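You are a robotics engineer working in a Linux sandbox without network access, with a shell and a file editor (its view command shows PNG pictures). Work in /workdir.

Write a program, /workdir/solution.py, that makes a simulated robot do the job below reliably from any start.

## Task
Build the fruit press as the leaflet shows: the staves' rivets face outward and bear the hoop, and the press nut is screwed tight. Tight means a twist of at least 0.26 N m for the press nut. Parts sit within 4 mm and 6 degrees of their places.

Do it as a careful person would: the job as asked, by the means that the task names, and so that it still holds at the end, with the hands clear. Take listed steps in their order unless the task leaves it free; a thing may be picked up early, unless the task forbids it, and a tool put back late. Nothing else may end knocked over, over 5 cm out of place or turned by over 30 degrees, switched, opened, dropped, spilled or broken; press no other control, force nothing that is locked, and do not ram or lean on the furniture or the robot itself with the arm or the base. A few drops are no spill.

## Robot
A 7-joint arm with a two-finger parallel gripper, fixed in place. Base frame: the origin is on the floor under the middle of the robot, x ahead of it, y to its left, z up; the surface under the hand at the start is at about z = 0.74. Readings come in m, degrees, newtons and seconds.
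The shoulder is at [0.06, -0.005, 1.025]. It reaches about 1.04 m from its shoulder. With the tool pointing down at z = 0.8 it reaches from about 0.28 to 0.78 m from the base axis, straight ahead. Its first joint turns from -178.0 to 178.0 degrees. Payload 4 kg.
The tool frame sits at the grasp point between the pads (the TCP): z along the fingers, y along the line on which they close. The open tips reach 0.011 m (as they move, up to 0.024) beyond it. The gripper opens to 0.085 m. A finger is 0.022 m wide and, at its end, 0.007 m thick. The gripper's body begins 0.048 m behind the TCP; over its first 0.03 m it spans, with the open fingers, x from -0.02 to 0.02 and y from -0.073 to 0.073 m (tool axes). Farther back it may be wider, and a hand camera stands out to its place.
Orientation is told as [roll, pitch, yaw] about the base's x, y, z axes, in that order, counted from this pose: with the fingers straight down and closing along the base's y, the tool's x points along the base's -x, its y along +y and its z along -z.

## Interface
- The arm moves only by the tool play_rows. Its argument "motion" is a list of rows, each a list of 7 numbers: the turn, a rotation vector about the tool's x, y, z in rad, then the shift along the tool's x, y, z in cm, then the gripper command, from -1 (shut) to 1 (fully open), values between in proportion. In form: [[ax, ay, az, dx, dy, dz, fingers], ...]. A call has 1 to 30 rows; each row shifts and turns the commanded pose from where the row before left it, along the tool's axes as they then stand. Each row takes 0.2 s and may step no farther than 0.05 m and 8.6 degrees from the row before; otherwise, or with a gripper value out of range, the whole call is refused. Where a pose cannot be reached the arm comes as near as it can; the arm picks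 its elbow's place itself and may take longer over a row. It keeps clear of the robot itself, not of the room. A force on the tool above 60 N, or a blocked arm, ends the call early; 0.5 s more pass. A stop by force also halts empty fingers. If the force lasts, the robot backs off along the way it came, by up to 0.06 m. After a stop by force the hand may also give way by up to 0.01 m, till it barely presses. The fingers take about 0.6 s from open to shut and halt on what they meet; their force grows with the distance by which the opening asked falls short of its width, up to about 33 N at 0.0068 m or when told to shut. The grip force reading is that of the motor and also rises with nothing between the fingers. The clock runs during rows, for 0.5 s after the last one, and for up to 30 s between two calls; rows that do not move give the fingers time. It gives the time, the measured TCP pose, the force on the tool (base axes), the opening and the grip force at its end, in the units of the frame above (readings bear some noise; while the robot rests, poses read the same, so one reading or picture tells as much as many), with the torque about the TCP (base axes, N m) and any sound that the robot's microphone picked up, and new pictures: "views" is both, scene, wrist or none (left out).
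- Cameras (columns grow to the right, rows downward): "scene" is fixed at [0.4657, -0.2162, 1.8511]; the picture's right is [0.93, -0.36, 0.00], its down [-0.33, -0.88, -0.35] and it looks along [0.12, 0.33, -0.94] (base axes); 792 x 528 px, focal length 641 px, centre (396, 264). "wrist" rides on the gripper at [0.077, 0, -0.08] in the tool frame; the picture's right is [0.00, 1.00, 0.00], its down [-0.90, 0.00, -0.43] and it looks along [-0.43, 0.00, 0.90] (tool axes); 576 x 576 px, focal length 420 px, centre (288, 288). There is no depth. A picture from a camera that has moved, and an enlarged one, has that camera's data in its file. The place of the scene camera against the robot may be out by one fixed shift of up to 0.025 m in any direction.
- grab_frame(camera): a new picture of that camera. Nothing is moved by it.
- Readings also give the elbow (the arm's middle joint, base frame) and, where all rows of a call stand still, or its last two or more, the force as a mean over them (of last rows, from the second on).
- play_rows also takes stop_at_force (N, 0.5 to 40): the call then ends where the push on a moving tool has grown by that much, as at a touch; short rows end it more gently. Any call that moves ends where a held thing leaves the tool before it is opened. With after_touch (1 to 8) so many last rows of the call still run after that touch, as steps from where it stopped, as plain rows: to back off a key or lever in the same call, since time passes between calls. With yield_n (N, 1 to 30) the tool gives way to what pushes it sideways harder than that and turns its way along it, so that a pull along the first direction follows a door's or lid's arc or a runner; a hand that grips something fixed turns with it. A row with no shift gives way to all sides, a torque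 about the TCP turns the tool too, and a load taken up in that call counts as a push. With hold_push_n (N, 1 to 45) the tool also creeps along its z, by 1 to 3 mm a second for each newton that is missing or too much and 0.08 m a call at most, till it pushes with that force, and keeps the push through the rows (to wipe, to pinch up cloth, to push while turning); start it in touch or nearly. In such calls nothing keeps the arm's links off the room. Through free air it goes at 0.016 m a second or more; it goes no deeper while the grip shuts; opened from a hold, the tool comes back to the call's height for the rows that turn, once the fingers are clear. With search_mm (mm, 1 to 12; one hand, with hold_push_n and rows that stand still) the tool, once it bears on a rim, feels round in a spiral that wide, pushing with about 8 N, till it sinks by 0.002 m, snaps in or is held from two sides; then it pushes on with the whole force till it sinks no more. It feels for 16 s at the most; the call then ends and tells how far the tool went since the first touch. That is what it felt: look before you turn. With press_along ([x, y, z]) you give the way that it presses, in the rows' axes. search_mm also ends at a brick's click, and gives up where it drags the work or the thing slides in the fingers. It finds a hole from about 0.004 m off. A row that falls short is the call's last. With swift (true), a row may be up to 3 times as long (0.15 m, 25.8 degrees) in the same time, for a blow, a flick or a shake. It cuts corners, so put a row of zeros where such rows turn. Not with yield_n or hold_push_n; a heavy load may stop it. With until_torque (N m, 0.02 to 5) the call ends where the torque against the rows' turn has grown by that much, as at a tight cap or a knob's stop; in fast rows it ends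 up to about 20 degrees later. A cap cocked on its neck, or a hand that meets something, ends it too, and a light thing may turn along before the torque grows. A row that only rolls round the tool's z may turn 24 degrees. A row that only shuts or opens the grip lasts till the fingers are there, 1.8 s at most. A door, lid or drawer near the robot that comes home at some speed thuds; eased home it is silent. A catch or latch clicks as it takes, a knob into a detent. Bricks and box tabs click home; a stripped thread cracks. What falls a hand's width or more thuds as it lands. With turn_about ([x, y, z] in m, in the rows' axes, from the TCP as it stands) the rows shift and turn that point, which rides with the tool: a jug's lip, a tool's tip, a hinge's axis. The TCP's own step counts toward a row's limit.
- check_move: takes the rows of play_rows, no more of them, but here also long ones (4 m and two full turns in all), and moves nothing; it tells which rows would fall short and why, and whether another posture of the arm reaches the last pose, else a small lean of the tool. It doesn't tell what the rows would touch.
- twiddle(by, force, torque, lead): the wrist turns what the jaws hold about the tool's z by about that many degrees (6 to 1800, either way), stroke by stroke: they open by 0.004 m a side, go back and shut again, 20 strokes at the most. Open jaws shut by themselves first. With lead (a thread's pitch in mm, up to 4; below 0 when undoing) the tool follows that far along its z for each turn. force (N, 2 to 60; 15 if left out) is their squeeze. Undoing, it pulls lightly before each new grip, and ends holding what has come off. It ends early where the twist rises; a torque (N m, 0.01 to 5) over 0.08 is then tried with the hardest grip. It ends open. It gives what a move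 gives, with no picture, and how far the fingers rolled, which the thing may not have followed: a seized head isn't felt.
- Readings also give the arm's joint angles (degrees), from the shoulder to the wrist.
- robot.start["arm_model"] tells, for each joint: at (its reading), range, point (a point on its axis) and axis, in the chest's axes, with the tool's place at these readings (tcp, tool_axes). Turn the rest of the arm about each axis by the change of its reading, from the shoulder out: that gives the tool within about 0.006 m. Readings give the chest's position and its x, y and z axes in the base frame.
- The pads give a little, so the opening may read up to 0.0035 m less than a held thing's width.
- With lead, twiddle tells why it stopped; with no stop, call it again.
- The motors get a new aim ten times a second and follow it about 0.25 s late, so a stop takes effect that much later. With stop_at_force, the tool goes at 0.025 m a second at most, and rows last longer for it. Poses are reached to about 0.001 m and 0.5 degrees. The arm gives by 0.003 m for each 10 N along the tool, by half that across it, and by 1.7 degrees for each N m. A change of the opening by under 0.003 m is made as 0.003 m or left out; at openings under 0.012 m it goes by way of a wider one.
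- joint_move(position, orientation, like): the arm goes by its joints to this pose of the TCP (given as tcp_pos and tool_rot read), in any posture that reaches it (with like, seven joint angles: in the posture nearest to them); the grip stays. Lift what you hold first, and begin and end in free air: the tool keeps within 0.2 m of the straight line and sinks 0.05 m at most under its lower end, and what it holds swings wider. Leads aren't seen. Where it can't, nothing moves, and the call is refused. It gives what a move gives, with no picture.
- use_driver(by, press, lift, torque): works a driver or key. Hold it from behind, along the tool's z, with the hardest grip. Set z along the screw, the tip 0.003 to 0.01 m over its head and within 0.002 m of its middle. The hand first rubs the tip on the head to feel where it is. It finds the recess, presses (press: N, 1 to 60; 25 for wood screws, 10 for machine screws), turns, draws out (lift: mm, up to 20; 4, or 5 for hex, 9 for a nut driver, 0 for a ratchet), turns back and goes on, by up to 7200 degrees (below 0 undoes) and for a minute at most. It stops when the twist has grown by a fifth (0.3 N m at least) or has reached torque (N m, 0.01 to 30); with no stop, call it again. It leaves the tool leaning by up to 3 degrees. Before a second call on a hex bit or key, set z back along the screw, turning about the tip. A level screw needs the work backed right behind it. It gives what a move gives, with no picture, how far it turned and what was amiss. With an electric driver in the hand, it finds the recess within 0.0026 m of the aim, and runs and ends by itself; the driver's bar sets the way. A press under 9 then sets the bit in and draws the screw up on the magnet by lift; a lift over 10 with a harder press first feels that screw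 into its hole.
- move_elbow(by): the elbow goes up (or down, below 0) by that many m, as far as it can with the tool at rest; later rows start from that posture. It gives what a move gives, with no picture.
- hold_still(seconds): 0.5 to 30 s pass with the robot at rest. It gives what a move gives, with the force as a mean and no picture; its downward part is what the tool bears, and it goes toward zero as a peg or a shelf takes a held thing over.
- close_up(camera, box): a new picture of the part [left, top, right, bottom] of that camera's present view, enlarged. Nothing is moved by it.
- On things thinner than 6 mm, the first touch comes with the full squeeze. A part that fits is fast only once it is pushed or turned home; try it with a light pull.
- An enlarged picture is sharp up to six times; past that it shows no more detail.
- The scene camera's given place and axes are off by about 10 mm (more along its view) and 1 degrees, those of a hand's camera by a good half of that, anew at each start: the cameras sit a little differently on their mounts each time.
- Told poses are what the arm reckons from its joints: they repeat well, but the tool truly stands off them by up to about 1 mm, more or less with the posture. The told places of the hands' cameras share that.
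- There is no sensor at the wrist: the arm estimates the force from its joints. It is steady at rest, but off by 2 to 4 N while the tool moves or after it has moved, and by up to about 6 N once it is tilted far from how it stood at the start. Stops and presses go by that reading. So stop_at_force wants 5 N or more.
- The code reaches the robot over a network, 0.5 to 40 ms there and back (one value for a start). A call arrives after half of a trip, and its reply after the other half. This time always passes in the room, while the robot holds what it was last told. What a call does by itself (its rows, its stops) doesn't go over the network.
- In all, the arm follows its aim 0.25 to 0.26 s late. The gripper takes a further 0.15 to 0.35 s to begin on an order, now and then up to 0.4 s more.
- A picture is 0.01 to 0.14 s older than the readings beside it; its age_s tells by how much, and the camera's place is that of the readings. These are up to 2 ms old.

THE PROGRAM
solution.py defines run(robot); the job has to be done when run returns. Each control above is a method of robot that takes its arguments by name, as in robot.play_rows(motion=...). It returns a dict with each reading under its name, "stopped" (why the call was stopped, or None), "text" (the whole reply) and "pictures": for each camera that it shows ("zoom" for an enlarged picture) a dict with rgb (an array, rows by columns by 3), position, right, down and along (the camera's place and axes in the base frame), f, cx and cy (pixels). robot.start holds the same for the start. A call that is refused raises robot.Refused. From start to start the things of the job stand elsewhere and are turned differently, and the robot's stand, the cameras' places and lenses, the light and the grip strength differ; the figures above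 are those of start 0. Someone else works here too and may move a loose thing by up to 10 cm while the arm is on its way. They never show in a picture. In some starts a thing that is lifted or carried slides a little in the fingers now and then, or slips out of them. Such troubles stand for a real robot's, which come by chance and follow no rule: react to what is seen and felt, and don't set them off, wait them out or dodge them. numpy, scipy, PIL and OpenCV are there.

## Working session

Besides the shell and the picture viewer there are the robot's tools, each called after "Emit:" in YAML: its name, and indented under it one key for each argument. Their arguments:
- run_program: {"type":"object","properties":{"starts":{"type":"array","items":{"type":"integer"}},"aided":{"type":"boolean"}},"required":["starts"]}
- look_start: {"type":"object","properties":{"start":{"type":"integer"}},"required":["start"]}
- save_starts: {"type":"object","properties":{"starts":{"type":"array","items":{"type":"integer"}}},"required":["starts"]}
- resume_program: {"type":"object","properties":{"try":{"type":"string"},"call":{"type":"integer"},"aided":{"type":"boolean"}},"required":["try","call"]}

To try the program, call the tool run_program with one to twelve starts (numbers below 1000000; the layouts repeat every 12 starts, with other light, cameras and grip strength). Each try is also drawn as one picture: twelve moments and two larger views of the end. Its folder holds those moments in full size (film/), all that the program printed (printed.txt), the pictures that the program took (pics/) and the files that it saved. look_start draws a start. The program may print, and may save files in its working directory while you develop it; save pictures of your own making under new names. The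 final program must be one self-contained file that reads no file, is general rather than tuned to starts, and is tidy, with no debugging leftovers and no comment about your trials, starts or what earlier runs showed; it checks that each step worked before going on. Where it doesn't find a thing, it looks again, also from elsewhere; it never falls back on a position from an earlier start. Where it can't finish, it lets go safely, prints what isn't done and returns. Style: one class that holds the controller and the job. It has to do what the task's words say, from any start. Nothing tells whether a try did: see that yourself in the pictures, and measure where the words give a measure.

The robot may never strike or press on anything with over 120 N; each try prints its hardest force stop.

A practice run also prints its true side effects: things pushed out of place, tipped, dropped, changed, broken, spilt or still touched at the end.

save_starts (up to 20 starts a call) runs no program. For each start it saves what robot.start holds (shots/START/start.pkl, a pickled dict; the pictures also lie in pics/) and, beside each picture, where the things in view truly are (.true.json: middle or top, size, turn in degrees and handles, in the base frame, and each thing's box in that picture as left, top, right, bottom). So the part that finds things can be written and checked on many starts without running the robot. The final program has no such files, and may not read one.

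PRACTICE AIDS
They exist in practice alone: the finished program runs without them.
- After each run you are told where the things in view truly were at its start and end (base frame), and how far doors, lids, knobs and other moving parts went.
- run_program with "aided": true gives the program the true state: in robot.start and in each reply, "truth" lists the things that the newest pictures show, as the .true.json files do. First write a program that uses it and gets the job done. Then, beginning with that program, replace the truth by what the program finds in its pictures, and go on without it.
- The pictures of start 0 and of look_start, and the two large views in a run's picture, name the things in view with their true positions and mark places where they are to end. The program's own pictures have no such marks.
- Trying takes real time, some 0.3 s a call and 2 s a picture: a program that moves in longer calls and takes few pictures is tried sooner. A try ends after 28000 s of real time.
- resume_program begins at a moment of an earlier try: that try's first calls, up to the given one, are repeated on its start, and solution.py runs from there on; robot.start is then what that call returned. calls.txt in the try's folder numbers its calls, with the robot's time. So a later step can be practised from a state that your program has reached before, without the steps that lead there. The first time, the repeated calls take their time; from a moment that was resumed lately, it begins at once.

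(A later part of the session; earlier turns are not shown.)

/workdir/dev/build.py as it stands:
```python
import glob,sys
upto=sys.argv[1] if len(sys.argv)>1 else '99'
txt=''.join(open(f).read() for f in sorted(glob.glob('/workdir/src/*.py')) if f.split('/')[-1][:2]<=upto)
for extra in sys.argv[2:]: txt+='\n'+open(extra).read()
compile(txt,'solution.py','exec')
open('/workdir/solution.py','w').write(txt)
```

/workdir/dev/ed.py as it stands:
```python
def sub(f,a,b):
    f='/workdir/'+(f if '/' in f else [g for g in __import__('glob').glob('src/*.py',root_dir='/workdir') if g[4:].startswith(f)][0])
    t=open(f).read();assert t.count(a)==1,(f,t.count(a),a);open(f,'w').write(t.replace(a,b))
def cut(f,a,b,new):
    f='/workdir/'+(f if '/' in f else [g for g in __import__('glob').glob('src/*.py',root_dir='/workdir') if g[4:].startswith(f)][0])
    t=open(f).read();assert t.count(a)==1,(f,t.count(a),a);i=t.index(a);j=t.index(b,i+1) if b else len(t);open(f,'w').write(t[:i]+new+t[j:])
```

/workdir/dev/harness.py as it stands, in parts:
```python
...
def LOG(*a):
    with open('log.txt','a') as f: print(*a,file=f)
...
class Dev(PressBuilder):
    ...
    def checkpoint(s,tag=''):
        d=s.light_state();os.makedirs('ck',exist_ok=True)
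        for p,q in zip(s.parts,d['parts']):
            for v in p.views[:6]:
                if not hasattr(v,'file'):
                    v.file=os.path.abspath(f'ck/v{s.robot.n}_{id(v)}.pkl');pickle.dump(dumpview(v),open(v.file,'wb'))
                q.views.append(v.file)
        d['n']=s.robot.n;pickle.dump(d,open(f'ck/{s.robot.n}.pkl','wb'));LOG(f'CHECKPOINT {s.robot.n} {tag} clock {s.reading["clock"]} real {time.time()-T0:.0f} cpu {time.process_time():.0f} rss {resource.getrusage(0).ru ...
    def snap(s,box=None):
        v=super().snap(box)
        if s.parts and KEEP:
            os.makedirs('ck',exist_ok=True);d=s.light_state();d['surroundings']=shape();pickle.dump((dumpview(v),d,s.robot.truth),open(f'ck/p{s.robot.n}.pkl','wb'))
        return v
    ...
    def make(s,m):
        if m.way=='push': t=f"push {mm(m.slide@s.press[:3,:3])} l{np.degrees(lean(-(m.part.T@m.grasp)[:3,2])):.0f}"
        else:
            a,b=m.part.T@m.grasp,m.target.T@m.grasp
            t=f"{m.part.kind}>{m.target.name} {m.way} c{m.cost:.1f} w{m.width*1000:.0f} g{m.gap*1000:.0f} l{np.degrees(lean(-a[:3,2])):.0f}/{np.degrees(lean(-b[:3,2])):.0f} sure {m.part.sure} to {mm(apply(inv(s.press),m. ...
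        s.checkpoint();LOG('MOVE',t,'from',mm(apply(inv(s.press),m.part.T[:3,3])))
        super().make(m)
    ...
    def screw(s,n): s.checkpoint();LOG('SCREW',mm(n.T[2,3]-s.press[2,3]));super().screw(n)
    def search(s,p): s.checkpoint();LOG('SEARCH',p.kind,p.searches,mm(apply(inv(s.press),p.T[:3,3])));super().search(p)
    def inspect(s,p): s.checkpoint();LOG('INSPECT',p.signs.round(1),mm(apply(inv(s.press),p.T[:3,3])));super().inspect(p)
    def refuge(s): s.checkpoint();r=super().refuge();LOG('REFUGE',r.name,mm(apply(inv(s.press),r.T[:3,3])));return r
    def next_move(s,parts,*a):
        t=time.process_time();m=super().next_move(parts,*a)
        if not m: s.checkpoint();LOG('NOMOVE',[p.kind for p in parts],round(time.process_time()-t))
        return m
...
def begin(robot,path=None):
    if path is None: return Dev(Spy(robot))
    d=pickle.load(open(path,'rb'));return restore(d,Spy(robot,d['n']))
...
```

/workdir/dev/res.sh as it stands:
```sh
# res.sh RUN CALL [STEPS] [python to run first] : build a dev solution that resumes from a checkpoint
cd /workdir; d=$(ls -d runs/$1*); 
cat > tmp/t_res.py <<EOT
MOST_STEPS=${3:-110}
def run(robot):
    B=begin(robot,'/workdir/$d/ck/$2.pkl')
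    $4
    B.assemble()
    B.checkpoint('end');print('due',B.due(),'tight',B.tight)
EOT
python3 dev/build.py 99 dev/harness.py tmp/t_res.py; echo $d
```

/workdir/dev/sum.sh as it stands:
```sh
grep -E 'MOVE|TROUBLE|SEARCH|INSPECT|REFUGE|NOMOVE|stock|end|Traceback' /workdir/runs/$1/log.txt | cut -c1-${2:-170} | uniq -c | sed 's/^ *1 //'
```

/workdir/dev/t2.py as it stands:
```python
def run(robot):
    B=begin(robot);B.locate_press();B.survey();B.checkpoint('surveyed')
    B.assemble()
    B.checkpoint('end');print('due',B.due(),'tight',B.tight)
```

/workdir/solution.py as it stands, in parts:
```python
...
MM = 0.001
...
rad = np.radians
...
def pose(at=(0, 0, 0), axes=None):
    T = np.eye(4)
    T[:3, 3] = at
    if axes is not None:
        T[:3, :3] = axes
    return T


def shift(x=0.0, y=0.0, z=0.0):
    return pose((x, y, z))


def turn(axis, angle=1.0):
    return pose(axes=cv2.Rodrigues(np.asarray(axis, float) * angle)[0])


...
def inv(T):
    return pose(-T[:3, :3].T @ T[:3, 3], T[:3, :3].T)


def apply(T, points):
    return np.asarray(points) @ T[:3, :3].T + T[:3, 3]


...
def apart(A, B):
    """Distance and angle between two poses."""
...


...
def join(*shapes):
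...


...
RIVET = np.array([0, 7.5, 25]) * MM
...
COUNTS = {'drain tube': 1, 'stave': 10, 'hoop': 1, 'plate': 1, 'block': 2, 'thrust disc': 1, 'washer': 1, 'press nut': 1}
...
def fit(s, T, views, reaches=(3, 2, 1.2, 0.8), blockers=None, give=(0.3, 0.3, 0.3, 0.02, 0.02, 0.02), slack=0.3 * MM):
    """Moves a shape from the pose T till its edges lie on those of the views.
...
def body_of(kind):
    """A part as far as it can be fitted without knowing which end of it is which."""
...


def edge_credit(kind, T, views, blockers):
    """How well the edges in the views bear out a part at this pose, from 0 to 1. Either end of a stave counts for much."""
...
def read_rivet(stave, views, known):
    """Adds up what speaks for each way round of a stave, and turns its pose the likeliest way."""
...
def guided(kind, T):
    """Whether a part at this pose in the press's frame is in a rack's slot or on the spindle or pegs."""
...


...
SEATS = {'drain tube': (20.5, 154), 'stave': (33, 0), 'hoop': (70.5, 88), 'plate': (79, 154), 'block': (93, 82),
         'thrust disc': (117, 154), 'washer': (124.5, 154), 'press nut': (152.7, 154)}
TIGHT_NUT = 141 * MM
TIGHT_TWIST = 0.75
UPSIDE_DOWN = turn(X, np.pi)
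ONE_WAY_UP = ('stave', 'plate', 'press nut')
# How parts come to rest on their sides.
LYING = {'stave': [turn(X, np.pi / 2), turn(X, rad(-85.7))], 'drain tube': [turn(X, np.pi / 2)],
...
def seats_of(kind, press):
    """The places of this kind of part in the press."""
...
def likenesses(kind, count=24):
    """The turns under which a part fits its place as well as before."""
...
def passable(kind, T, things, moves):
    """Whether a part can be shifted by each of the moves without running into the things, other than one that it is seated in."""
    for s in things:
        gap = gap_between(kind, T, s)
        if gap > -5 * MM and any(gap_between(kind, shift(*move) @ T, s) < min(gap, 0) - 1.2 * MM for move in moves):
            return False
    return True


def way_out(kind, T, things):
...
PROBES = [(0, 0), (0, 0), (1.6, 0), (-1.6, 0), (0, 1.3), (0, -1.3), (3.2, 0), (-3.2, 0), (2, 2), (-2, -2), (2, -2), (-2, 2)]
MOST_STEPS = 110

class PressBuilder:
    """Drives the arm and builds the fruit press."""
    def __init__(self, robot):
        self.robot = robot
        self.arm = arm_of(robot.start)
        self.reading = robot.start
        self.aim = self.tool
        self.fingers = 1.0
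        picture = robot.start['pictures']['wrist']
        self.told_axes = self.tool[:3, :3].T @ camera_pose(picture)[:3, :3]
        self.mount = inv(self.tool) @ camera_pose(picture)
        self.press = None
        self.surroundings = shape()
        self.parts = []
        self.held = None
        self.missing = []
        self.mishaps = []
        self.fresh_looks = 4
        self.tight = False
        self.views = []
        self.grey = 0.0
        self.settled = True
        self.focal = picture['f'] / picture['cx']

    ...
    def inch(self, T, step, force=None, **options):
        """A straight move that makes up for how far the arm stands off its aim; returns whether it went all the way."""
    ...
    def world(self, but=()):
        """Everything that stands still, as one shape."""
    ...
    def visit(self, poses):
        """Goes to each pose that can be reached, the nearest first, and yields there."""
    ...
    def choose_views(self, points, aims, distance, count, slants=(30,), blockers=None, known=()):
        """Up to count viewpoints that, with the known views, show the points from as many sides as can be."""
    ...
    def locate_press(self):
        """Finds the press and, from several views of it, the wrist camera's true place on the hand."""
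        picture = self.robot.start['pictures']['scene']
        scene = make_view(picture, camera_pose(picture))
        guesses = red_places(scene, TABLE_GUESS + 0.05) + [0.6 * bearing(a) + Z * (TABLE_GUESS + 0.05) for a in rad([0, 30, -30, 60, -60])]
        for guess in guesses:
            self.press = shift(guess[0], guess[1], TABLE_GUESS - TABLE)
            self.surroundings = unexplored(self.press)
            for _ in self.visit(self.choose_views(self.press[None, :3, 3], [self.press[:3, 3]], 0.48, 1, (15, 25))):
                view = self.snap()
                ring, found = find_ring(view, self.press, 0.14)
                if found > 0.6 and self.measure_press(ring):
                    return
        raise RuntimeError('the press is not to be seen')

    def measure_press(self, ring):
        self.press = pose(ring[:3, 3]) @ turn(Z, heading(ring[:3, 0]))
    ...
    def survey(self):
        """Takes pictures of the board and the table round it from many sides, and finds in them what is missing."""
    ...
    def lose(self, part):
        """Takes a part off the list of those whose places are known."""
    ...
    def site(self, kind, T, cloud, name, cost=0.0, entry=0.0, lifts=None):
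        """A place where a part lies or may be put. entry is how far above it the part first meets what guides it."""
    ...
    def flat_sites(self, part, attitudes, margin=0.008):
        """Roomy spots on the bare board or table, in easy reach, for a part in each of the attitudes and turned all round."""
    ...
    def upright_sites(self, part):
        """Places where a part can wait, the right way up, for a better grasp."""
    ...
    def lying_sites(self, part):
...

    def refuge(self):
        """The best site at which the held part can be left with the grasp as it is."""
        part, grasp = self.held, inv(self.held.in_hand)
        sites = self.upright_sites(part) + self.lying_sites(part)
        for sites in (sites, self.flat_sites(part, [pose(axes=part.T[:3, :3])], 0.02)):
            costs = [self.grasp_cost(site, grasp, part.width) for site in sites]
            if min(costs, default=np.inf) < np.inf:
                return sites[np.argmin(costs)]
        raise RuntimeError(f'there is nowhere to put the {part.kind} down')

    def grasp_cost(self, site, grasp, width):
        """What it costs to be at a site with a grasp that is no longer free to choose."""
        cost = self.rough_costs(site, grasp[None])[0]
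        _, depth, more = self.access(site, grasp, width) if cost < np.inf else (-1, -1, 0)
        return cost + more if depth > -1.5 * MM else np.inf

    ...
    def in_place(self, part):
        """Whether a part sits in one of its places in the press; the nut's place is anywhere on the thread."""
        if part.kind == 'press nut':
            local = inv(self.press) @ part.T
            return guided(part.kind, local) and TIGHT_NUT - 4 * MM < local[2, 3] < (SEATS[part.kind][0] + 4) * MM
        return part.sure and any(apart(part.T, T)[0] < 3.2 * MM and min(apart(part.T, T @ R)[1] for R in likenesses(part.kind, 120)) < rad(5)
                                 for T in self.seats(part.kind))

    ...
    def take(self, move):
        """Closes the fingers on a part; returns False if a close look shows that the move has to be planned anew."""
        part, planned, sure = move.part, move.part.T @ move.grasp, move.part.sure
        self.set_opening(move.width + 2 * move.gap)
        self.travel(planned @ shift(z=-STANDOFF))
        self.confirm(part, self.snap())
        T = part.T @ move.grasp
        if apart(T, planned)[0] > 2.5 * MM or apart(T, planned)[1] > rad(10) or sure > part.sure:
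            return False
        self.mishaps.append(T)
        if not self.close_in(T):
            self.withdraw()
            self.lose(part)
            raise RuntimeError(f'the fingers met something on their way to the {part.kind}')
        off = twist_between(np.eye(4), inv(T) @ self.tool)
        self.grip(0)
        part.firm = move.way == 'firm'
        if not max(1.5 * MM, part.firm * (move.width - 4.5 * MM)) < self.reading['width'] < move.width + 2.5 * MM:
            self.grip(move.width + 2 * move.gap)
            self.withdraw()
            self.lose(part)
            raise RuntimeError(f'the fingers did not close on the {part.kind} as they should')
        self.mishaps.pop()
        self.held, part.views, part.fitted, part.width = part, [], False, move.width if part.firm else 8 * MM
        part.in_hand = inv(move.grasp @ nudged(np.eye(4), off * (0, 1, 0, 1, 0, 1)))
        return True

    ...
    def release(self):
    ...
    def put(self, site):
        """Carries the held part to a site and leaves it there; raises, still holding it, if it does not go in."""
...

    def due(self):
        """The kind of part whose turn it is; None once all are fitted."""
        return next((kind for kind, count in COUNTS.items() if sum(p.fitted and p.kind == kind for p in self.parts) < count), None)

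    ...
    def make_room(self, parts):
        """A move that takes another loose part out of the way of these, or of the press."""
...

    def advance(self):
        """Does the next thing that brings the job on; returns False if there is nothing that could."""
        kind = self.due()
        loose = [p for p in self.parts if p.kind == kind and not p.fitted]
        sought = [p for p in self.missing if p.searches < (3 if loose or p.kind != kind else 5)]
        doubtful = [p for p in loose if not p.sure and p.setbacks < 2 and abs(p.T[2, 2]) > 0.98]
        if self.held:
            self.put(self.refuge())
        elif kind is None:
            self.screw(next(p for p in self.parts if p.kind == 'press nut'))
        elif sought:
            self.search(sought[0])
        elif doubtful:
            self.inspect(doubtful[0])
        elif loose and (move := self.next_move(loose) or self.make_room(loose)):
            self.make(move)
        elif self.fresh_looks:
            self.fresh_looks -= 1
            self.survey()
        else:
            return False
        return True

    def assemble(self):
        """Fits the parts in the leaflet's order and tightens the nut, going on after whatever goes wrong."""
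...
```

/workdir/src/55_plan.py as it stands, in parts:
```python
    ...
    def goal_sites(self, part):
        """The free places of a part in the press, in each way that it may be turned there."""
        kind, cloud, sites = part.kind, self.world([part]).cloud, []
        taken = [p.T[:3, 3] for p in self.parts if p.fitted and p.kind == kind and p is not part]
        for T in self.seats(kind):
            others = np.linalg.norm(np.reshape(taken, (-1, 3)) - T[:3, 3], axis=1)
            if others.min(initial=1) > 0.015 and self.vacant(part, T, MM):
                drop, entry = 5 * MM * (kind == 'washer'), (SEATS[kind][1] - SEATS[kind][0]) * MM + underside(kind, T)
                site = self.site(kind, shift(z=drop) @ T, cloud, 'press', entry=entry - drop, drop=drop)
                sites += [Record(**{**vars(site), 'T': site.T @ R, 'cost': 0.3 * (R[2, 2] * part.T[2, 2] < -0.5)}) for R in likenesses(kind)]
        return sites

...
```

```bash
cd /workdir/dev; cat > e1.py <<'E'
from ed import *
cut('70','    def advance(self):',None,'''    def review(self):
        """Looks at the press from all sides and checks afresh what can be seen of the parts in it."""
        fitted = [p for p in self.parts if p.fitted]
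        points = np.array([apply(p.T, RIVET + 4 * MM * Y) for p in fitted if p.kind == 'stave'])
        poses = self.choose_views(points, [points.mean(0)], 0.32, 5, (20, 35, 50), self.world())
        views = [self.snap() for _ in self.visit(poses)]
        self.reviewed = True
        for part in fitted:
            known = self.world([part])
            part.T, _ = fit(body_of(part.kind), part.T, views, (2, 1.2, 0.8), known, (0.02,) * 3 + (0.001,) * 3)
            part.credit = edge_credit(part.kind, part.T, views, known, 0.7)
            if part.kind == 'stave':
                read_rivet(part, views, known)
            part.fitted = self.in_place(part)
            if part.credit < 0.3:
                self.lose(part)

    def advance(self):
        """Does the next thing that brings the job on; returns False if there is nothing more to do, or nothing that could."""
        kind = self.due()
        loose = [p for p in self.parts if p.kind == kind and not p.fitted]
        sought = [p for p in self.missing if p.searches < (3 if loose or p.kind != kind else 5)]
        doubtful = [p for p in loose if not p.sure and not p.inspected and abs(p.T[2, 2]) > 0.98]
        if self.held:
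            self.put(self.refuge())
        elif not self.reviewed and (kind == 'hoop' or self.tight):
            self.review()
        elif self.tight:
            return False
        elif kind is None:
            self.screw(next(p for p in self.parts if p.kind == 'press nut'))
        elif sought:
            self.search(sought[0])
        elif doubtful:
            self.inspect(doubtful[0])
        elif loose and (move := self.next_move(loose) or self.make_room(loose)):
            self.make(move)
        elif self.fresh_looks:
            self.fresh_looks -= 1
            self.located = self.located or self.locate_press()
            if self.located:
                self.survey()
        else:
            return False
        return True

    def let_go(self):
        """Lowers whatever is still held till it rests on something, leaves it there, and draws the hand back."""
        self.inch(shift(z=-0.3) @ self.tool, 0.005, 8)
        self.release()

    def build(self):
        """Fits the parts in the leaflet's order and tightens the nut, going on after whatever goes wrong."""
        for step in range(MOST_STEPS + 3):
            try:
                if (step >= MOST_STEPS and not self.held) or not self.advance():
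                    break
            except Exception as trouble:
                print('Setback:', trouble)
        if self.held:
            self.let_go()
        undone = [f'{kind} not in place' for kind, count in COUNTS.items() if self.count_fitted(kind) < count]
        undone += ['press nut not tight'] * (not self.tight)
        print('Not done: ' + ', '.join(undone) if undone else 'The press is built and its nut is tight.')


def run(robot):
    PressBuilder(robot).build()
''')
sub('70','''    def due(self):''','''    def count_fitted(self, kind):
        return sum(p.fitted and p.kind == kind for p in self.parts)

    def due(self):''')
sub('70','if sum(p.fitted and p.kind == kind for p in self.parts) < count), None)','if self.count_fitted(kind) < count), None)')
sub('50','''                    return
        raise RuntimeError('the press is not to be seen')
''','''                    return True
        return False
''')
sub('50','''        self.fresh_looks = 4
        self.tight = False
''','''        self.fresh_looks = 6
        self.located = self.reviewed = self.tight = False
''')
sub('45','MOST_STEPS = 110','MOST_STEPS = 150')
sub('60','''        self.held, part.views, part.fitted, part.width = part, [], False, move.width if part.firm else 8 * MM
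''','''        self.held, self.reviewed = part, self.reviewed and part.kind not in ('stave', 'press nut')
        part.views, part.fitted, part.width = [], False, move.width if part.firm else 8 * MM
''')
sub('60','''            return guided(part.kind, local) and TIGHT_NUT - 4 * MM < local[2, 3] < (SEATS[part.kind][0] + 4) * MM
''','''            highest = TIGHT_NUT if self.tight else SEATS[part.kind][0] * MM
            return guided(part.kind, local) and TIGHT_NUT - 4 * MM < local[2, 3] < highest + 4 * MM
''')
sub('60',"the nut's place is anywhere on the thread.","till it is tight, the nut's place is anywhere on the thread.")
sub('55','''                site = self.site(kind, shift(z=drop) @ T, cloud,''','''                site = self.site(kind, shift(z=drop) @ T @ turn(Z, PLATE_LEAD * (kind == 'plate')), cloud,''')
sub('45','''TIGHT_TWIST = 0.75
''','''TIGHT_TWIST = 0.75
# The nut drags the plate round a little as it becomes tight, so the plate is set down turned the other way.
PLATE_LEAD = rad(1.5)
''')
cut('55','    def refuge(self):','    def grasp_cost(','''    def refuge(self):
        """The best site at which the held part can be left with the grasp as it is, from a little height if need be."""
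        part, grasp = self.held, inv(self.held.in_hand)
        known = self.upright_sites(part) + self.lying_sites(part) if part.firm else []
        flat = self.flat_sites(part, [pose(axes=part.T[:3, :3])], 0.02)
        raised = [[Record(**{**vars(s), 'T': shift(z=z) @ s.T, 'drop': s.drop + z}) for s in flat] for z in (0, 0.01, 0.025)]
        for sites in [known] + raised:
            costs = [self.grasp_cost(site, grasp, self.reading['width']) for site in sites]
            if min(costs, default=np.inf) < np.inf:
                return sites[np.argmin(costs)]
        raise RuntimeError(f'there is nowhere to put the {part.kind} down')

''')
sub('dev/harness.py',"    def refuge(s):","""    def review(s):
        s.checkpoint();P=[p for p in s.parts if p.fitted];super().review()
        LOG('REVIEW',[(p.kind[:2],round(float(p.credit),2),int(p.fitted),round(float(p.signs[0]-p.signs[1:].max()),1))+min([(round(1000*float(apart(p.T,T)[0]),1),round(float(np.degrees(min(apart(p.T,T@R)[1] for R in likenesses(p.kind,120)))),1)) for T in seats_of(p.kind,s.press)]) for p in P])
    def refuge(s):""")
open('t2.py','w').write('''def run(robot):
    B=begin(robot);B.build();B.checkpoint('end')
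''')
sub('dev/res.sh','''    B.assemble()
    B.checkpoint('end');print('due',B.due(),'tight',B.tight)''','''    B.build();B.checkpoint('end')''')
sub('dev/sum.sh','MOVE|','MOVE|REVIEW|')
E
python3 e1.py; rm e1.py; cd ..; python3 dev/build.py 99 dev/harness.py dev/t2.py; python3 -c "
import ast;ast.parse(open('solution.py').read())"; python3 -m pyflakes solution.py 2>&1 | head; cp -r src tmp/src_bak3; rm -rf runs/0[01]*/ck
```

```text
python3.13: No module named pyflakes
Traceback (most recent call last):
  File "/workdir/dev/e1.py", line 124, in <module>
    sub('dev/sum.sh','MOVE|','MOVE|REVIEW|')
    ~~~^^^^^^^^^^^^^^^^^^^^^^^^^^^^^^^^^^^^^
  File "/workdir/dev/ed.py", line 3, in sub
    t=open(f).read();assert t.count(a)==1,(f,t.count(a),a);open(f,'w').write(t.replace(a,b))
                            ^^^^^^^^^^^^^
AssertionError: ('/workdir/dev/sum.sh', 2, 'MOVE|')
```

Emit:
run_program:
  starts: [13,16,18,23,12,22]
  aided: true

```text
start 13: the program ran to its end; ended at 2498 s after 1811 calls; force stops 0; side effects: none; picture: runs/022_start13/film.png
truly, at the start (base frame, m): press stave middle [0.423, 0.339, 0.757], turned -120.0 degrees; press stave middle [0.541, 0.492, 0.757], turned 42.0 degrees; press stave middle [0.491, 0.392, 0.757], turned -143.0 degrees; press stave middle [0.337, 0.311, 0.757], turned 169.0 degrees; press stave middle [0.66, 0.408, 0.748], turned 46.0 degrees; press stave middle [0.324, 0.585, 0.795], turned 13.0 degrees; press stave middle [0.465, 0.58, 0.757], turned -153.0 degrees; press stave middle [0.397, 0.633, 0.752], turned 131.0 degrees; press stave middle [0.481, 0.46, 0.774], turned -86.0 degrees; press stave middle [0.401, 0.251, 0.757], turned 142.0 degrees; pressing block middle [0.203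, 0.482, 0.764], turned 165.0 degrees; pressing block middle [0.285, 0.322, 0.769], turned -130.0 degrees; drain tube middle [0.245, 0.389, 0.793], turned -60.0 degrees; press hoop middle [0.837, 0.139, 0.76], turned 117.0 degrees; pressing plate middle [0.684, -0.047, 0.767], turned -9.0 degrees; thrust disc middle [0.759, -0.148, 0.757], turned 151.0 degrees
truly, at the end (base frame, m): press stave middle [0.584, 0.163, 0.842], turned -9.0 degrees; press stave middle [0.623, 0.168, 0.842], turned 27.0 degrees; press stave middle [0.53, 0.216, 0.842], turned -81.0 degrees; press stave middle [0.651, 0.197, 0.842], turned 63.0 degrees; press stave middle [0.664, 0.411, 0.746], turned 45.0 degrees; press stave middle [0.537, 0.256, 0.842], turned -117.0 degrees; press stave middle [0.548, 0.181, 0.842], turned -45.0 degrees; press stave middle [0.565, 0.283, 0.842], turned -153.0 degrees; press stave middle [0.64, 0.271, 0.842], turned 135.0 degrees; press stave middle [0.604, 0.29, 0.842], turned 170.0 degrees; pressing block middle [0.202, 0.483, 0.763], turned 165.0 degrees; pressing block middle [0.285, 0.322, 0.769], turned -130.0 degrees; drain tube middle [0.595, 0.227, 0.829], turned -162.0 degrees; press hoop middle [0.837, 0.139, 0.76], turned 117.0 degrees; pressing plate middle [0.685, -0.047, 0.767], turned -9.0 degrees; thrust disc middle [0.759, -0.148, 0.757], turned 151.0 degrees
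Not done: stave not in place, hoop not in place, plate not in place, block not in place, thrust disc not in place, washer not in place, press nut not in place, press nut not tight

start 16: the program ran to its end; ended at 3844 s after 2711 calls; force stops 0; side effects: none; picture: runs/022_start16/film.png
truly, at the start (base frame, m): press stave middle [0.616, 0.302, 0.757], turned 1.0 degrees; press stave middle [0.581, 0.12, 0.773], turned 106.0 degrees; press stave middle [0.509, 0.099, 0.762], turned 173.0 degrees; press stave middle [0.509, 0.226, 0.757], turned -112.0 degrees; press stave middle [0.71, 0.391, 0.795], turned 10.0 degrees; press stave middle [0.417, 0.331, 0.752], turned -46.0 degrees; press stave middle [0.428, 0.128, 0.752], turned -101.0 degrees; press stave middle [0.658, 0.345, 0.784], turned -98.0 degrees; press stave middle [0.395, 0.183, 0.795], turned -130.0 degrees; press stave middle [0.438, 0.238, 0.757], turned 167.0 degrees; pressing block middle [0.72, 0.343, 0.769], turned -2.0 degrees; pressing block middle [0.393, -0.106, 0.758], turned -85.0 degrees; drain tube middle [0.604, 0.403, 0.782], turned 159.0 degrees; press hoop middle [0.707, -0.276, 0.76], turned -89.0 degrees; pressing plate middle [0.5, -0.25, 0.767], turned -90.0 degrees; thrust disc middle [0.508, -0.571, 0.746], turned 146.0 degrees
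truly, at the end (base frame, m): press stave middle [0.632, -0.099, 0.842], turned 54.0 degrees; press stave middle [0.56, -0.122, 0.842], turned -18.0 degrees; press stave middle [0.632, -0.022, 0.842], turned 126.0 degrees; press stave middle [0.528, -0.098, 0.842], turned -54.0 degrees; press stave middle [0.516, -0.06, 0.842], turned -90.0 degrees; press stave middle [0.6, 0.001, 0.842], turned 162.0 degrees; press stave middle [0.645, -0.06, 0.842], turned 90.0 degrees; press stave middle [0.56, 0.001, 0.842], turned -162.0 degrees; press stave middle [0.6, -0.122, 0.842], turned 17.0 degrees; press stave middle [0.528, -0.022, 0.842], turned -126.0 degrees; pressing block middle [0.547, -0.057, 0.902], turned 87.0 degrees; pressing block middle [0.611, -0.063, 0.902], turned -93.0 degrees; press hoop middle [0.581, -0.061, 0.88], turned -90.0 degrees; pressing plate middle [0.58, -0.06, 0.888], turned -94.0 degrees; thrust disc middle [0.58, -0.06, 0.926], turned 157.0 degrees; brass washer middle [0.579, -0.06, 0.933], turned 168.0 degrees
Setback: the stave is not where it was
Setback: the stave is not where it was
Setback: the stave is not where it was
Setback: the stave is not where it was
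Setback: the stave is not where it was
Setback: the stave is not where it was
Setback: the stave is not where it was
Setback: the stave is not where it was
Setback: the stave is not where it was
Setback: the stave is not where it was
Setback: the stave is not where it was
Setback: the stave is not where it was
Setback: the stave has slipped out of the fingers
Setback: the stave has slid too far in the fingers
Setback: the block is not where it was
The press is built and its nut is tight.

start 18: the program ran to its end; ended at 17 s after 18 calls; force stops 0; side effects: none; picture: runs/022_start18/film.png
truly, at the start (base frame, m): press stave middle [0.813, -0.107, 0.746], turned 139.0 degrees; press stave middle [0.626, -0.185, 0.757], turned -47.0 degrees; press stave middle [0.359, -0.143, 0.752], turned 48.0 degrees; press stave middle [0.527, -0.294, 0.757], turned -61.0 degrees; press stave middle [0.443, -0.503, 0.756], turned -123.0 degrees; press stave middle [0.528, -0.07, 0.757], turned -2.0 degrees; press stave middle [0.485, -0.173, 0.757], turned -85.0 degrees; press stave middle [0.672, 0.08, 0.747], turned -31.0 degrees; press stave middle [0.607, -0.401, 0.795], turned 60.0 degrees; press stave middle [0.42, -0.242, 0.766], turned 7.0 degrees; pressing block middle [0.713, -0.318, 0.751], turned 18.0 degrees; pressing block middle [0.437, -0.114, 0.769], turned 85.0 degrees; drain tube middle [0.722, -0.052, 0.753], turned 131.0 degrees; press hoop middle [0.257, -0.603, 0.76], turned -135.0 degrees; pressing plate middle [-0.036, -0.645, 0.762], turned 44.0 degrees; thrust disc middle [0.035, -0.469, 0.754], turned 165.0 degrees
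truly, at the end (base frame, m): press stave middle [0.813, -0.107, 0.746], turned 139.0 degrees; press stave middle [0.626, -0.185, 0.757], turned -47.0 degrees; press stave middle [0.359, -0.143, 0.752], turned 48.0 degrees; press stave middle [0.527, -0.294, 0.757], turned -61.0 degrees; press stave middle [0.443, -0.503, 0.756], turned -123.0 degrees; press stave middle [0.528, -0.07, 0.757], turned -2.0 degrees; press stave middle [0.485, -0.173, 0.757], turned -85.0 degrees; press stave middle [0.607, -0.401, 0.795], turned 60.0 degrees; press stave middle [0.42, -0.242, 0.766], turned 7.0 degrees; pressing block middle [0.713, -0.318, 0.751], turned 18.0 degrees; pressing block middle [0.437, -0.114, 0.769], turned 85.0 degrees; drain tube middle [0.722, -0.052, 0.753], turned 131.0 degrees; press hoop middle [0.257, -0.603, 0.76], turned -135.0 degrees; pressing plate middle [-0.036, -0.645, 0.762], turned 44.0 degrees; thrust disc middle [0.035, -0.469, 0.754], turned 165.0 degrees; brass washer middle [0.048, -0.596, 0.76], turned -135.0 degrees
Setback: unsupported operand type(s) for -: 'float' and 'NoneType'
Setback: unsupported operand type(s) for -: 'float' and 'NoneType'
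Setback: unsupported operand type(s) for -: 'float' and 'NoneType'
Setback: unsupported operand type(s) for -: 'float' and 'NoneType'
Setback: unsupported operand type(s) for -: 'float' and 'NoneType'
Setback: unsupported operand type(s) for -: 'float' and 'NoneType'
Not done: drain tube not in place, stave not in place, hoop not in place, plate not in place, block not in place, thrust disc not in place, washer not in place, press nut not in place, press nut not tight

start 23: the program ran to its end; ended at 18 s after 18 calls; force stops 0; side effects: none; picture: runs/022_start23/film.png
truly, at the start (base frame, m): press stave middle [0.388, 0.622, 0.795], turned 25.0 degrees; press stave middle [0.148, 0.524, 0.757], turned 59.0 degrees; press stave middle [0.286, 0.711, 0.751], turned 115.0 degrees; press stave middle [0.562, 0.459, 0.795], turned 116.0 degrees; press stave middle [0.385, 0.558, 0.757], turned -161.0 degrees; press stave middle [0.324, 0.695, 0.795], turned 55.0 degrees; press stave middle [0.174, 0.369, 0.757], turned 48.0 degrees; press stave middle [0.461, 0.532, 0.751], turned -177.0 degrees; press stave middle [0.119, 0.734, 0.795], turned -26.0 degrees; pressing block middle [0.043, 0.436, 0.751], turned 115.0 degrees; pressing block middle [-0.008, 0.581, 0.769], turned -113.0 degrees; drain tube middle [0.345, 0.615, 0.793], turned -106.0 degrees; press hoop middle [0.603, 0.257, 0.76], turned -45.0 degrees; pressing plate middle [0.429, 0.165, 0.767], turned -126.0 degrees; thrust disc middle [0.474, 0.061, 0.757], turned 44.0 degrees; brass washer middle [0.596, 0.047, 0.76], turned -45.0 degrees
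truly, at the end (base frame, m): press stave middle [0.315, 0.441, 0.763], turned -60.0 degrees; press stave middle [0.388, 0.622, 0.795], turned 25.0 degrees; press stave middle [0.148, 0.524, 0.757], turned 59.0 degrees; press stave middle [0.286, 0.711, 0.751], turned 115.0 degrees; press stave middle [0.562, 0.459, 0.795], turned 116.0 degrees; press stave middle [0.385, 0.558, 0.757], turned -161.0 degrees; press stave middle [0.324, 0.695, 0.795], turned 55.0 degrees; press stave middle [0.174, 0.369, 0.757], turned 48.0 degrees; press stave middle [0.461, 0.532, 0.751], turned -177.0 degrees; press stave middle [0.119, 0.734, 0.795], turned -26.0 degrees; pressing block middle [0.043, 0.436, 0.751], turned 115.0 degrees; pressing block middle [-0.008, 0.581, 0.769], turned -113.0 degrees; drain tube middle [0.345, 0.615, 0.793], turned -106.0 degrees; press hoop middle [0.603, 0.257, 0.76], turned -45.0 degrees; pressing plate middle [0.429, 0.165, 0.767], turned -126.0 degrees; thrust disc middle [0.474, 0.061, 0.757], turned 44.0 degrees
Setback: unsupported operand type(s) for -: 'float' and 'NoneType'
Setback: unsupported operand type(s) for -: 'float' and 'NoneType'
Setback: unsupported operand type(s) for -: 'float' and 'NoneType'
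Setback: unsupported operand type(s) for -: 'float' and 'NoneType'
Setback: unsupported operand type(s) for -: 'float' and 'NoneType'
Setback: unsupported operand type(s) for -: 'float' and 'NoneType'
Not done: drain tube not in place, stave not in place, hoop not in place, plate not in place, block not in place, thrust disc not in place, washer not in place, press nut not in place, press nut not tight

start 12: the program ran to its end; ended at 18 s after 18 calls; force stops 0; side effects: none; picture: runs/022_start12/film.png
truly, at the start (base frame, m): press stave middle [0.38, 0.145, 0.755], turned 70.0 degrees; press stave middle [0.533, 0.336, 0.769], turned 134.0 degrees; press stave middle [0.453, 0.525, 0.752], turned 63.0 degrees; press stave middle [0.257, 0.338, 0.763], turned 43.0 degrees; press stave middle [0.636, 0.329, 0.757], turned -140.0 degrees; press stave middle [0.472, 0.445, 0.772], turned 147.0 degrees; press stave middle [0.307, 0.501, 0.795], turned -160.0 degrees; press stave middle [0.26, 0.408, 0.756], turned 89.0 degrees; press stave middle [0.287, 0.238, 0.752], turned -101.0 degrees; press stave middle [0.465, 0.468, 0.757], turned 51.0 degrees; pressing block middle [0.352, 0.363, 0.769], turned -37.0 degrees; pressing block middle [0.4, 0.216, 0.769], turned -45.0 degrees; drain tube middle [0.612, 0.409, 0.782], turned 68.0 degrees; press hoop middle [0.815, 0.044, 0.76], turned -45.0 degrees; pressing plate middle [0.659, -0.058, 0.767], turned -59.0 degrees; thrust disc middle [0.868, -0.286, 0.746], turned -64.0 degrees
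truly, at the end (base frame, m): press stave middle [0.38, 0.145, 0.755], turned 70.0 degrees; press stave middle [0.533, 0.336, 0.769], turned 134.0 degrees; press stave middle [0.453, 0.525, 0.752], turned 63.0 degrees; press stave middle [0.257, 0.338, 0.763], turned 43.0 degrees; press stave middle [0.636, 0.329, 0.757], turned -140.0 degrees; press stave middle [0.472, 0.445, 0.772], turned 147.0 degrees; press stave middle [0.307, 0.501, 0.795], turned -160.0 degrees; press stave middle [0.26, 0.408, 0.756], turned 89.0 degrees; press stave middle [0.287, 0.238, 0.752], turned -101.0 degrees; press stave middle [0.465, 0.468, 0.757], turned 51.0 degrees; pressing block middle [0.352, 0.363, 0.769], turned -37.0 degrees; pressing block middle [0.4, 0.216, 0.769], turned -45.0 degrees; drain tube middle [0.612, 0.409, 0.782], turned 68.0 degrees; press hoop middle [0.815, 0.044, 0.76], turned -45.0 degrees; pressing plate middle [0.659, -0.058, 0.767], turned -59.0 degrees; thrust disc middle [0.868, -0.286, 0.746], turned -64.0 degrees
Setback: unsupported operand type(s) for -: 'float' and 'NoneType'
Setback: unsupported operand type(s) for -: 'float' and 'NoneType'
Setback: unsupported operand type(s) for -: 'float' and 'NoneType'
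Setback: unsupported operand type(s) for -: 'float' and 'NoneType'
Setback: unsupported operand type(s) for -: 'float' and 'NoneType'
Setback: unsupported operand type(s) for -: 'float' and 'NoneType'
Not done: drain tube not in place, stave not in place, hoop not in place, plate not in place, block not in place, thrust disc not in place, washer not in place, press nut not in place, press nut not tight

start 22: the program ran to its end; ended at 4212 s after 2965 calls; force stops 0; side effects: none; picture: runs/022_start22/film.png
truly, at the start (base frame, m): press stave middle [0.672, 0.039, 0.757], turned -11.0 degrees; press stave middle [0.727, 0.098, 0.768], turned 62.0 degrees; press stave middle [0.455, 0.051, 0.795], turned 118.0 degrees; press stave middle [0.538, 0.116, 0.757], turned 75.0 degrees; press stave middle [0.59, 0.028, 0.757], turned 54.0 degrees; press stave middle [0.495, 0.051, 0.757], turned 12.0 degrees; press stave middle [0.703, 0.362, 0.795], turned -111.0 degrees; press stave middle [0.542, 0.345, 0.795], turned -54.0 degrees; press stave middle [0.776, 0.123, 0.757], turned -175.0 degrees; press stave middle [0.82, 0.097, 0.795], turned -105.0 degrees; pressing block middle [0.498, 0.195, 0.769], turned -137.0 degrees; pressing block middle [0.662, 0.336, 0.765], turned 100.0 degrees; drain tube middle [0.588, 0.278, 0.793], turned -60.0 degrees; press hoop middle [0.696, -0.38, 0.76], turned 89.0 degrees; pressing plate middle [0.55, -0.3, 0.767], turned -90.0 degrees; thrust disc middle [0.456, -0.442, 0.755], turned 135.0 degrees
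truly, at the end (base frame, m): press stave middle [0.61, -0.048, 0.842], turned -162.0 degrees; press stave middle [0.61, -0.171, 0.842], turned -18.0 degrees; press stave middle [0.578, -0.148, 0.842], turned -54.0 degrees; press stave middle [0.565, -0.11, 0.842], turned -90.0 degrees; press stave middle [0.682, -0.148, 0.842], turned 54.0 degrees; press stave middle [0.695, -0.11, 0.842], turned 90.0 degrees; press stave middle [0.578, -0.072, 0.842], turned -126.0 degrees; press stave middle [0.65, -0.048, 0.842], turned 162.0 degrees; press stave middle [0.682, -0.072, 0.842], turned 126.0 degrees; press stave middle [0.65, -0.172, 0.842], turned 17.0 degrees; pressing block middle [0.599, -0.111, 0.902], turned -87.0 degrees; pressing block middle [0.663, -0.109, 0.902], turned 93.0 degrees; press hoop middle [0.63, -0.109, 0.88], turned -90.0 degrees; pressing plate middle [0.631, -0.11, 0.888], turned -87.0 degrees; thrust disc middle [0.631, -0.11, 0.926], turned -44.0 degrees; brass washer middle [0.631, -0.11, 0.933], turned -155.0 degrees
Setback: the stave is not where it was
Setback: the stave is not where it was
Setback: the stave is not where it was
Setback: the stave is not where it was
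Setback: the stave is not where it was
Setback: the stave is not where it was
Setback: the stave is not where it was
Setback: the stave is not where it was
Setback: the fingers did not close on the hoop as they should
Not done: press nut not tight
```

```bash
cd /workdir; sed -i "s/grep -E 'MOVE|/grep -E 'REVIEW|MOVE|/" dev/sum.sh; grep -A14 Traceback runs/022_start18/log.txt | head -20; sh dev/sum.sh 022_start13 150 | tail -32
```

```text
Traceback (most recent call last):
  File "solution.py", line 2316, in advance
    try: return super().advance()
                ~~~~~~~~~~~~~~~^^
  File "solution.py", line 2219, in advance
    self.located = self.located or self.locate_press()
                                   ~~~~~~~~~~~~~~~~~^^
  File "solution.py", line 1576, in locate_press
    if found > 0.6 and self.measure_press(ring):
                       ~~~~~~~~~~~~~~~~~~^^^^^^
  File "solution.py", line 1589, in measure_press
    for _ in self.visit(poses):
             ~~~~~~~~~~^^^^^^^
  File "solution.py", line 1522, in visit
    T, _ = left.pop(int(np.argmin([effort(now, q) for _, q in left])))
--
Traceback (most recent call last):
  File "solution.py", line 2316, in advance
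    try: return super().advance()
                ~~~~~~~~~~~~~~~^^
MOVE stave>rack firm c1.4 w30 g7 l0/0 sure False to [-385.0, 5.0, -3.0] from [-161.2, 95.9, -2.9]
MOVE stave>press firm c1.4 w9 g7 l15/15 sure True to [58.5, -19.0, 33.0] from [-384.7, 5.1, -3.0]
MOVE stave>rack firm c3.5 w30 g7 l30/60 sure True to [-385.0, 95.0, -3.0] from [-200.1, -79.2, -53.6]
MOVE stave>press firm c1.5 w9 g7 l15/15 sure True to [0.0, 61.5, 33.0] from [-385.4, 95.2, -3.1]
MOVE stave>flat firm c1.6 w30 g7 l20/19 sure False to [-200.0, -80.0, -46.1] from [-341.1, 159.1, -48.9]
MOVE stave>rack firm c2.6 w30 g7 l26/60 sure False to [-385.0, 95.0, -3.0] from [-200.0, -79.9, -49.1]
INSPECT [ 0. -5. -5.  0.] [-384.8, 94.7, -3.1]
MOVE stave>rack firm c1.4 w30 g7 l0/0 sure False to [-161.0, 95.0, -3.0] from [-383.6, 94.5, -2.9]
INSPECT [ 3.  -5.  -5.   1.2] [-160.2, 94.3, -3.0]
MOVE stave>rack firm c1.4 w30 g7 l0/0 sure False to [-385.0, 5.0, -3.0] from [-160.2, 95.0, -3.0]
MOVE stave>press firm c1.4 w9 g7 l15/15 sure True to [0.0, -61.5, 33.0] from [-384.6, 5.1, -3.0]
MOVE stave>flat firm c1.7 w30 g7 l15/19 sure False to [-200.0, -80.0, -46.1] from [-426.6, 148.5, -54.0]
MOVE stave>rack firm c2.7 w30 g7 l26/60 sure False to [-385.0, 95.0, -3.0] from [-200.0, -79.5, -49.1]
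INSPECT [ 0. -5. -5.  0.] [-385.1, 94.9, -3.1]
MOVE stave>rack firm c1.5 w30 g7 l0/0 sure False to [-273.0, 5.0, -3.0] from [-383.8, 95.1, -3.0]
INSPECT [ 3.  -5.  -5.   1.2] [-272.7, 5.1, -3.1]
MOVE stave>press firm c1.7 w9 g7 l15/15 sure True to [-58.5, 19.0, 33.0] from [-272.6, 5.9, -3.0]
MOVE push [-0.6, 36.5, -0.0] l20 from [-80.8, 177.0, -57.3]
SEARCH stave 0 [-81.3, 207.0, -60.1]
  stock s1475 6 views; new [('stave', 0.77, [-81, 179, -61], 0, 0)] lacking {}
NOMOVE ['stave'] 18
  stock s1542 22 views; new [] lacking {}
NOMOVE ['stave'] 16
  stock s1609 22 views; new [] lacking {}
NOMOVE ['stave'] 18
  stock s1677 22 views; new [] lacking {}
NOMOVE ['stave'] 20
  stock s1744 22 views; new [] lacking {}
NOMOVE ['stave'] 17
  stock s1811 22 views; new [] lacking {}
NOMOVE ['stave'] 20
CHECKPOINT 1811 end clock 2498.2 real 2863 cpu 312 rss 566 {'play': 1938, 'hold': 295, 'grab': 232, 'clos': 3}
```

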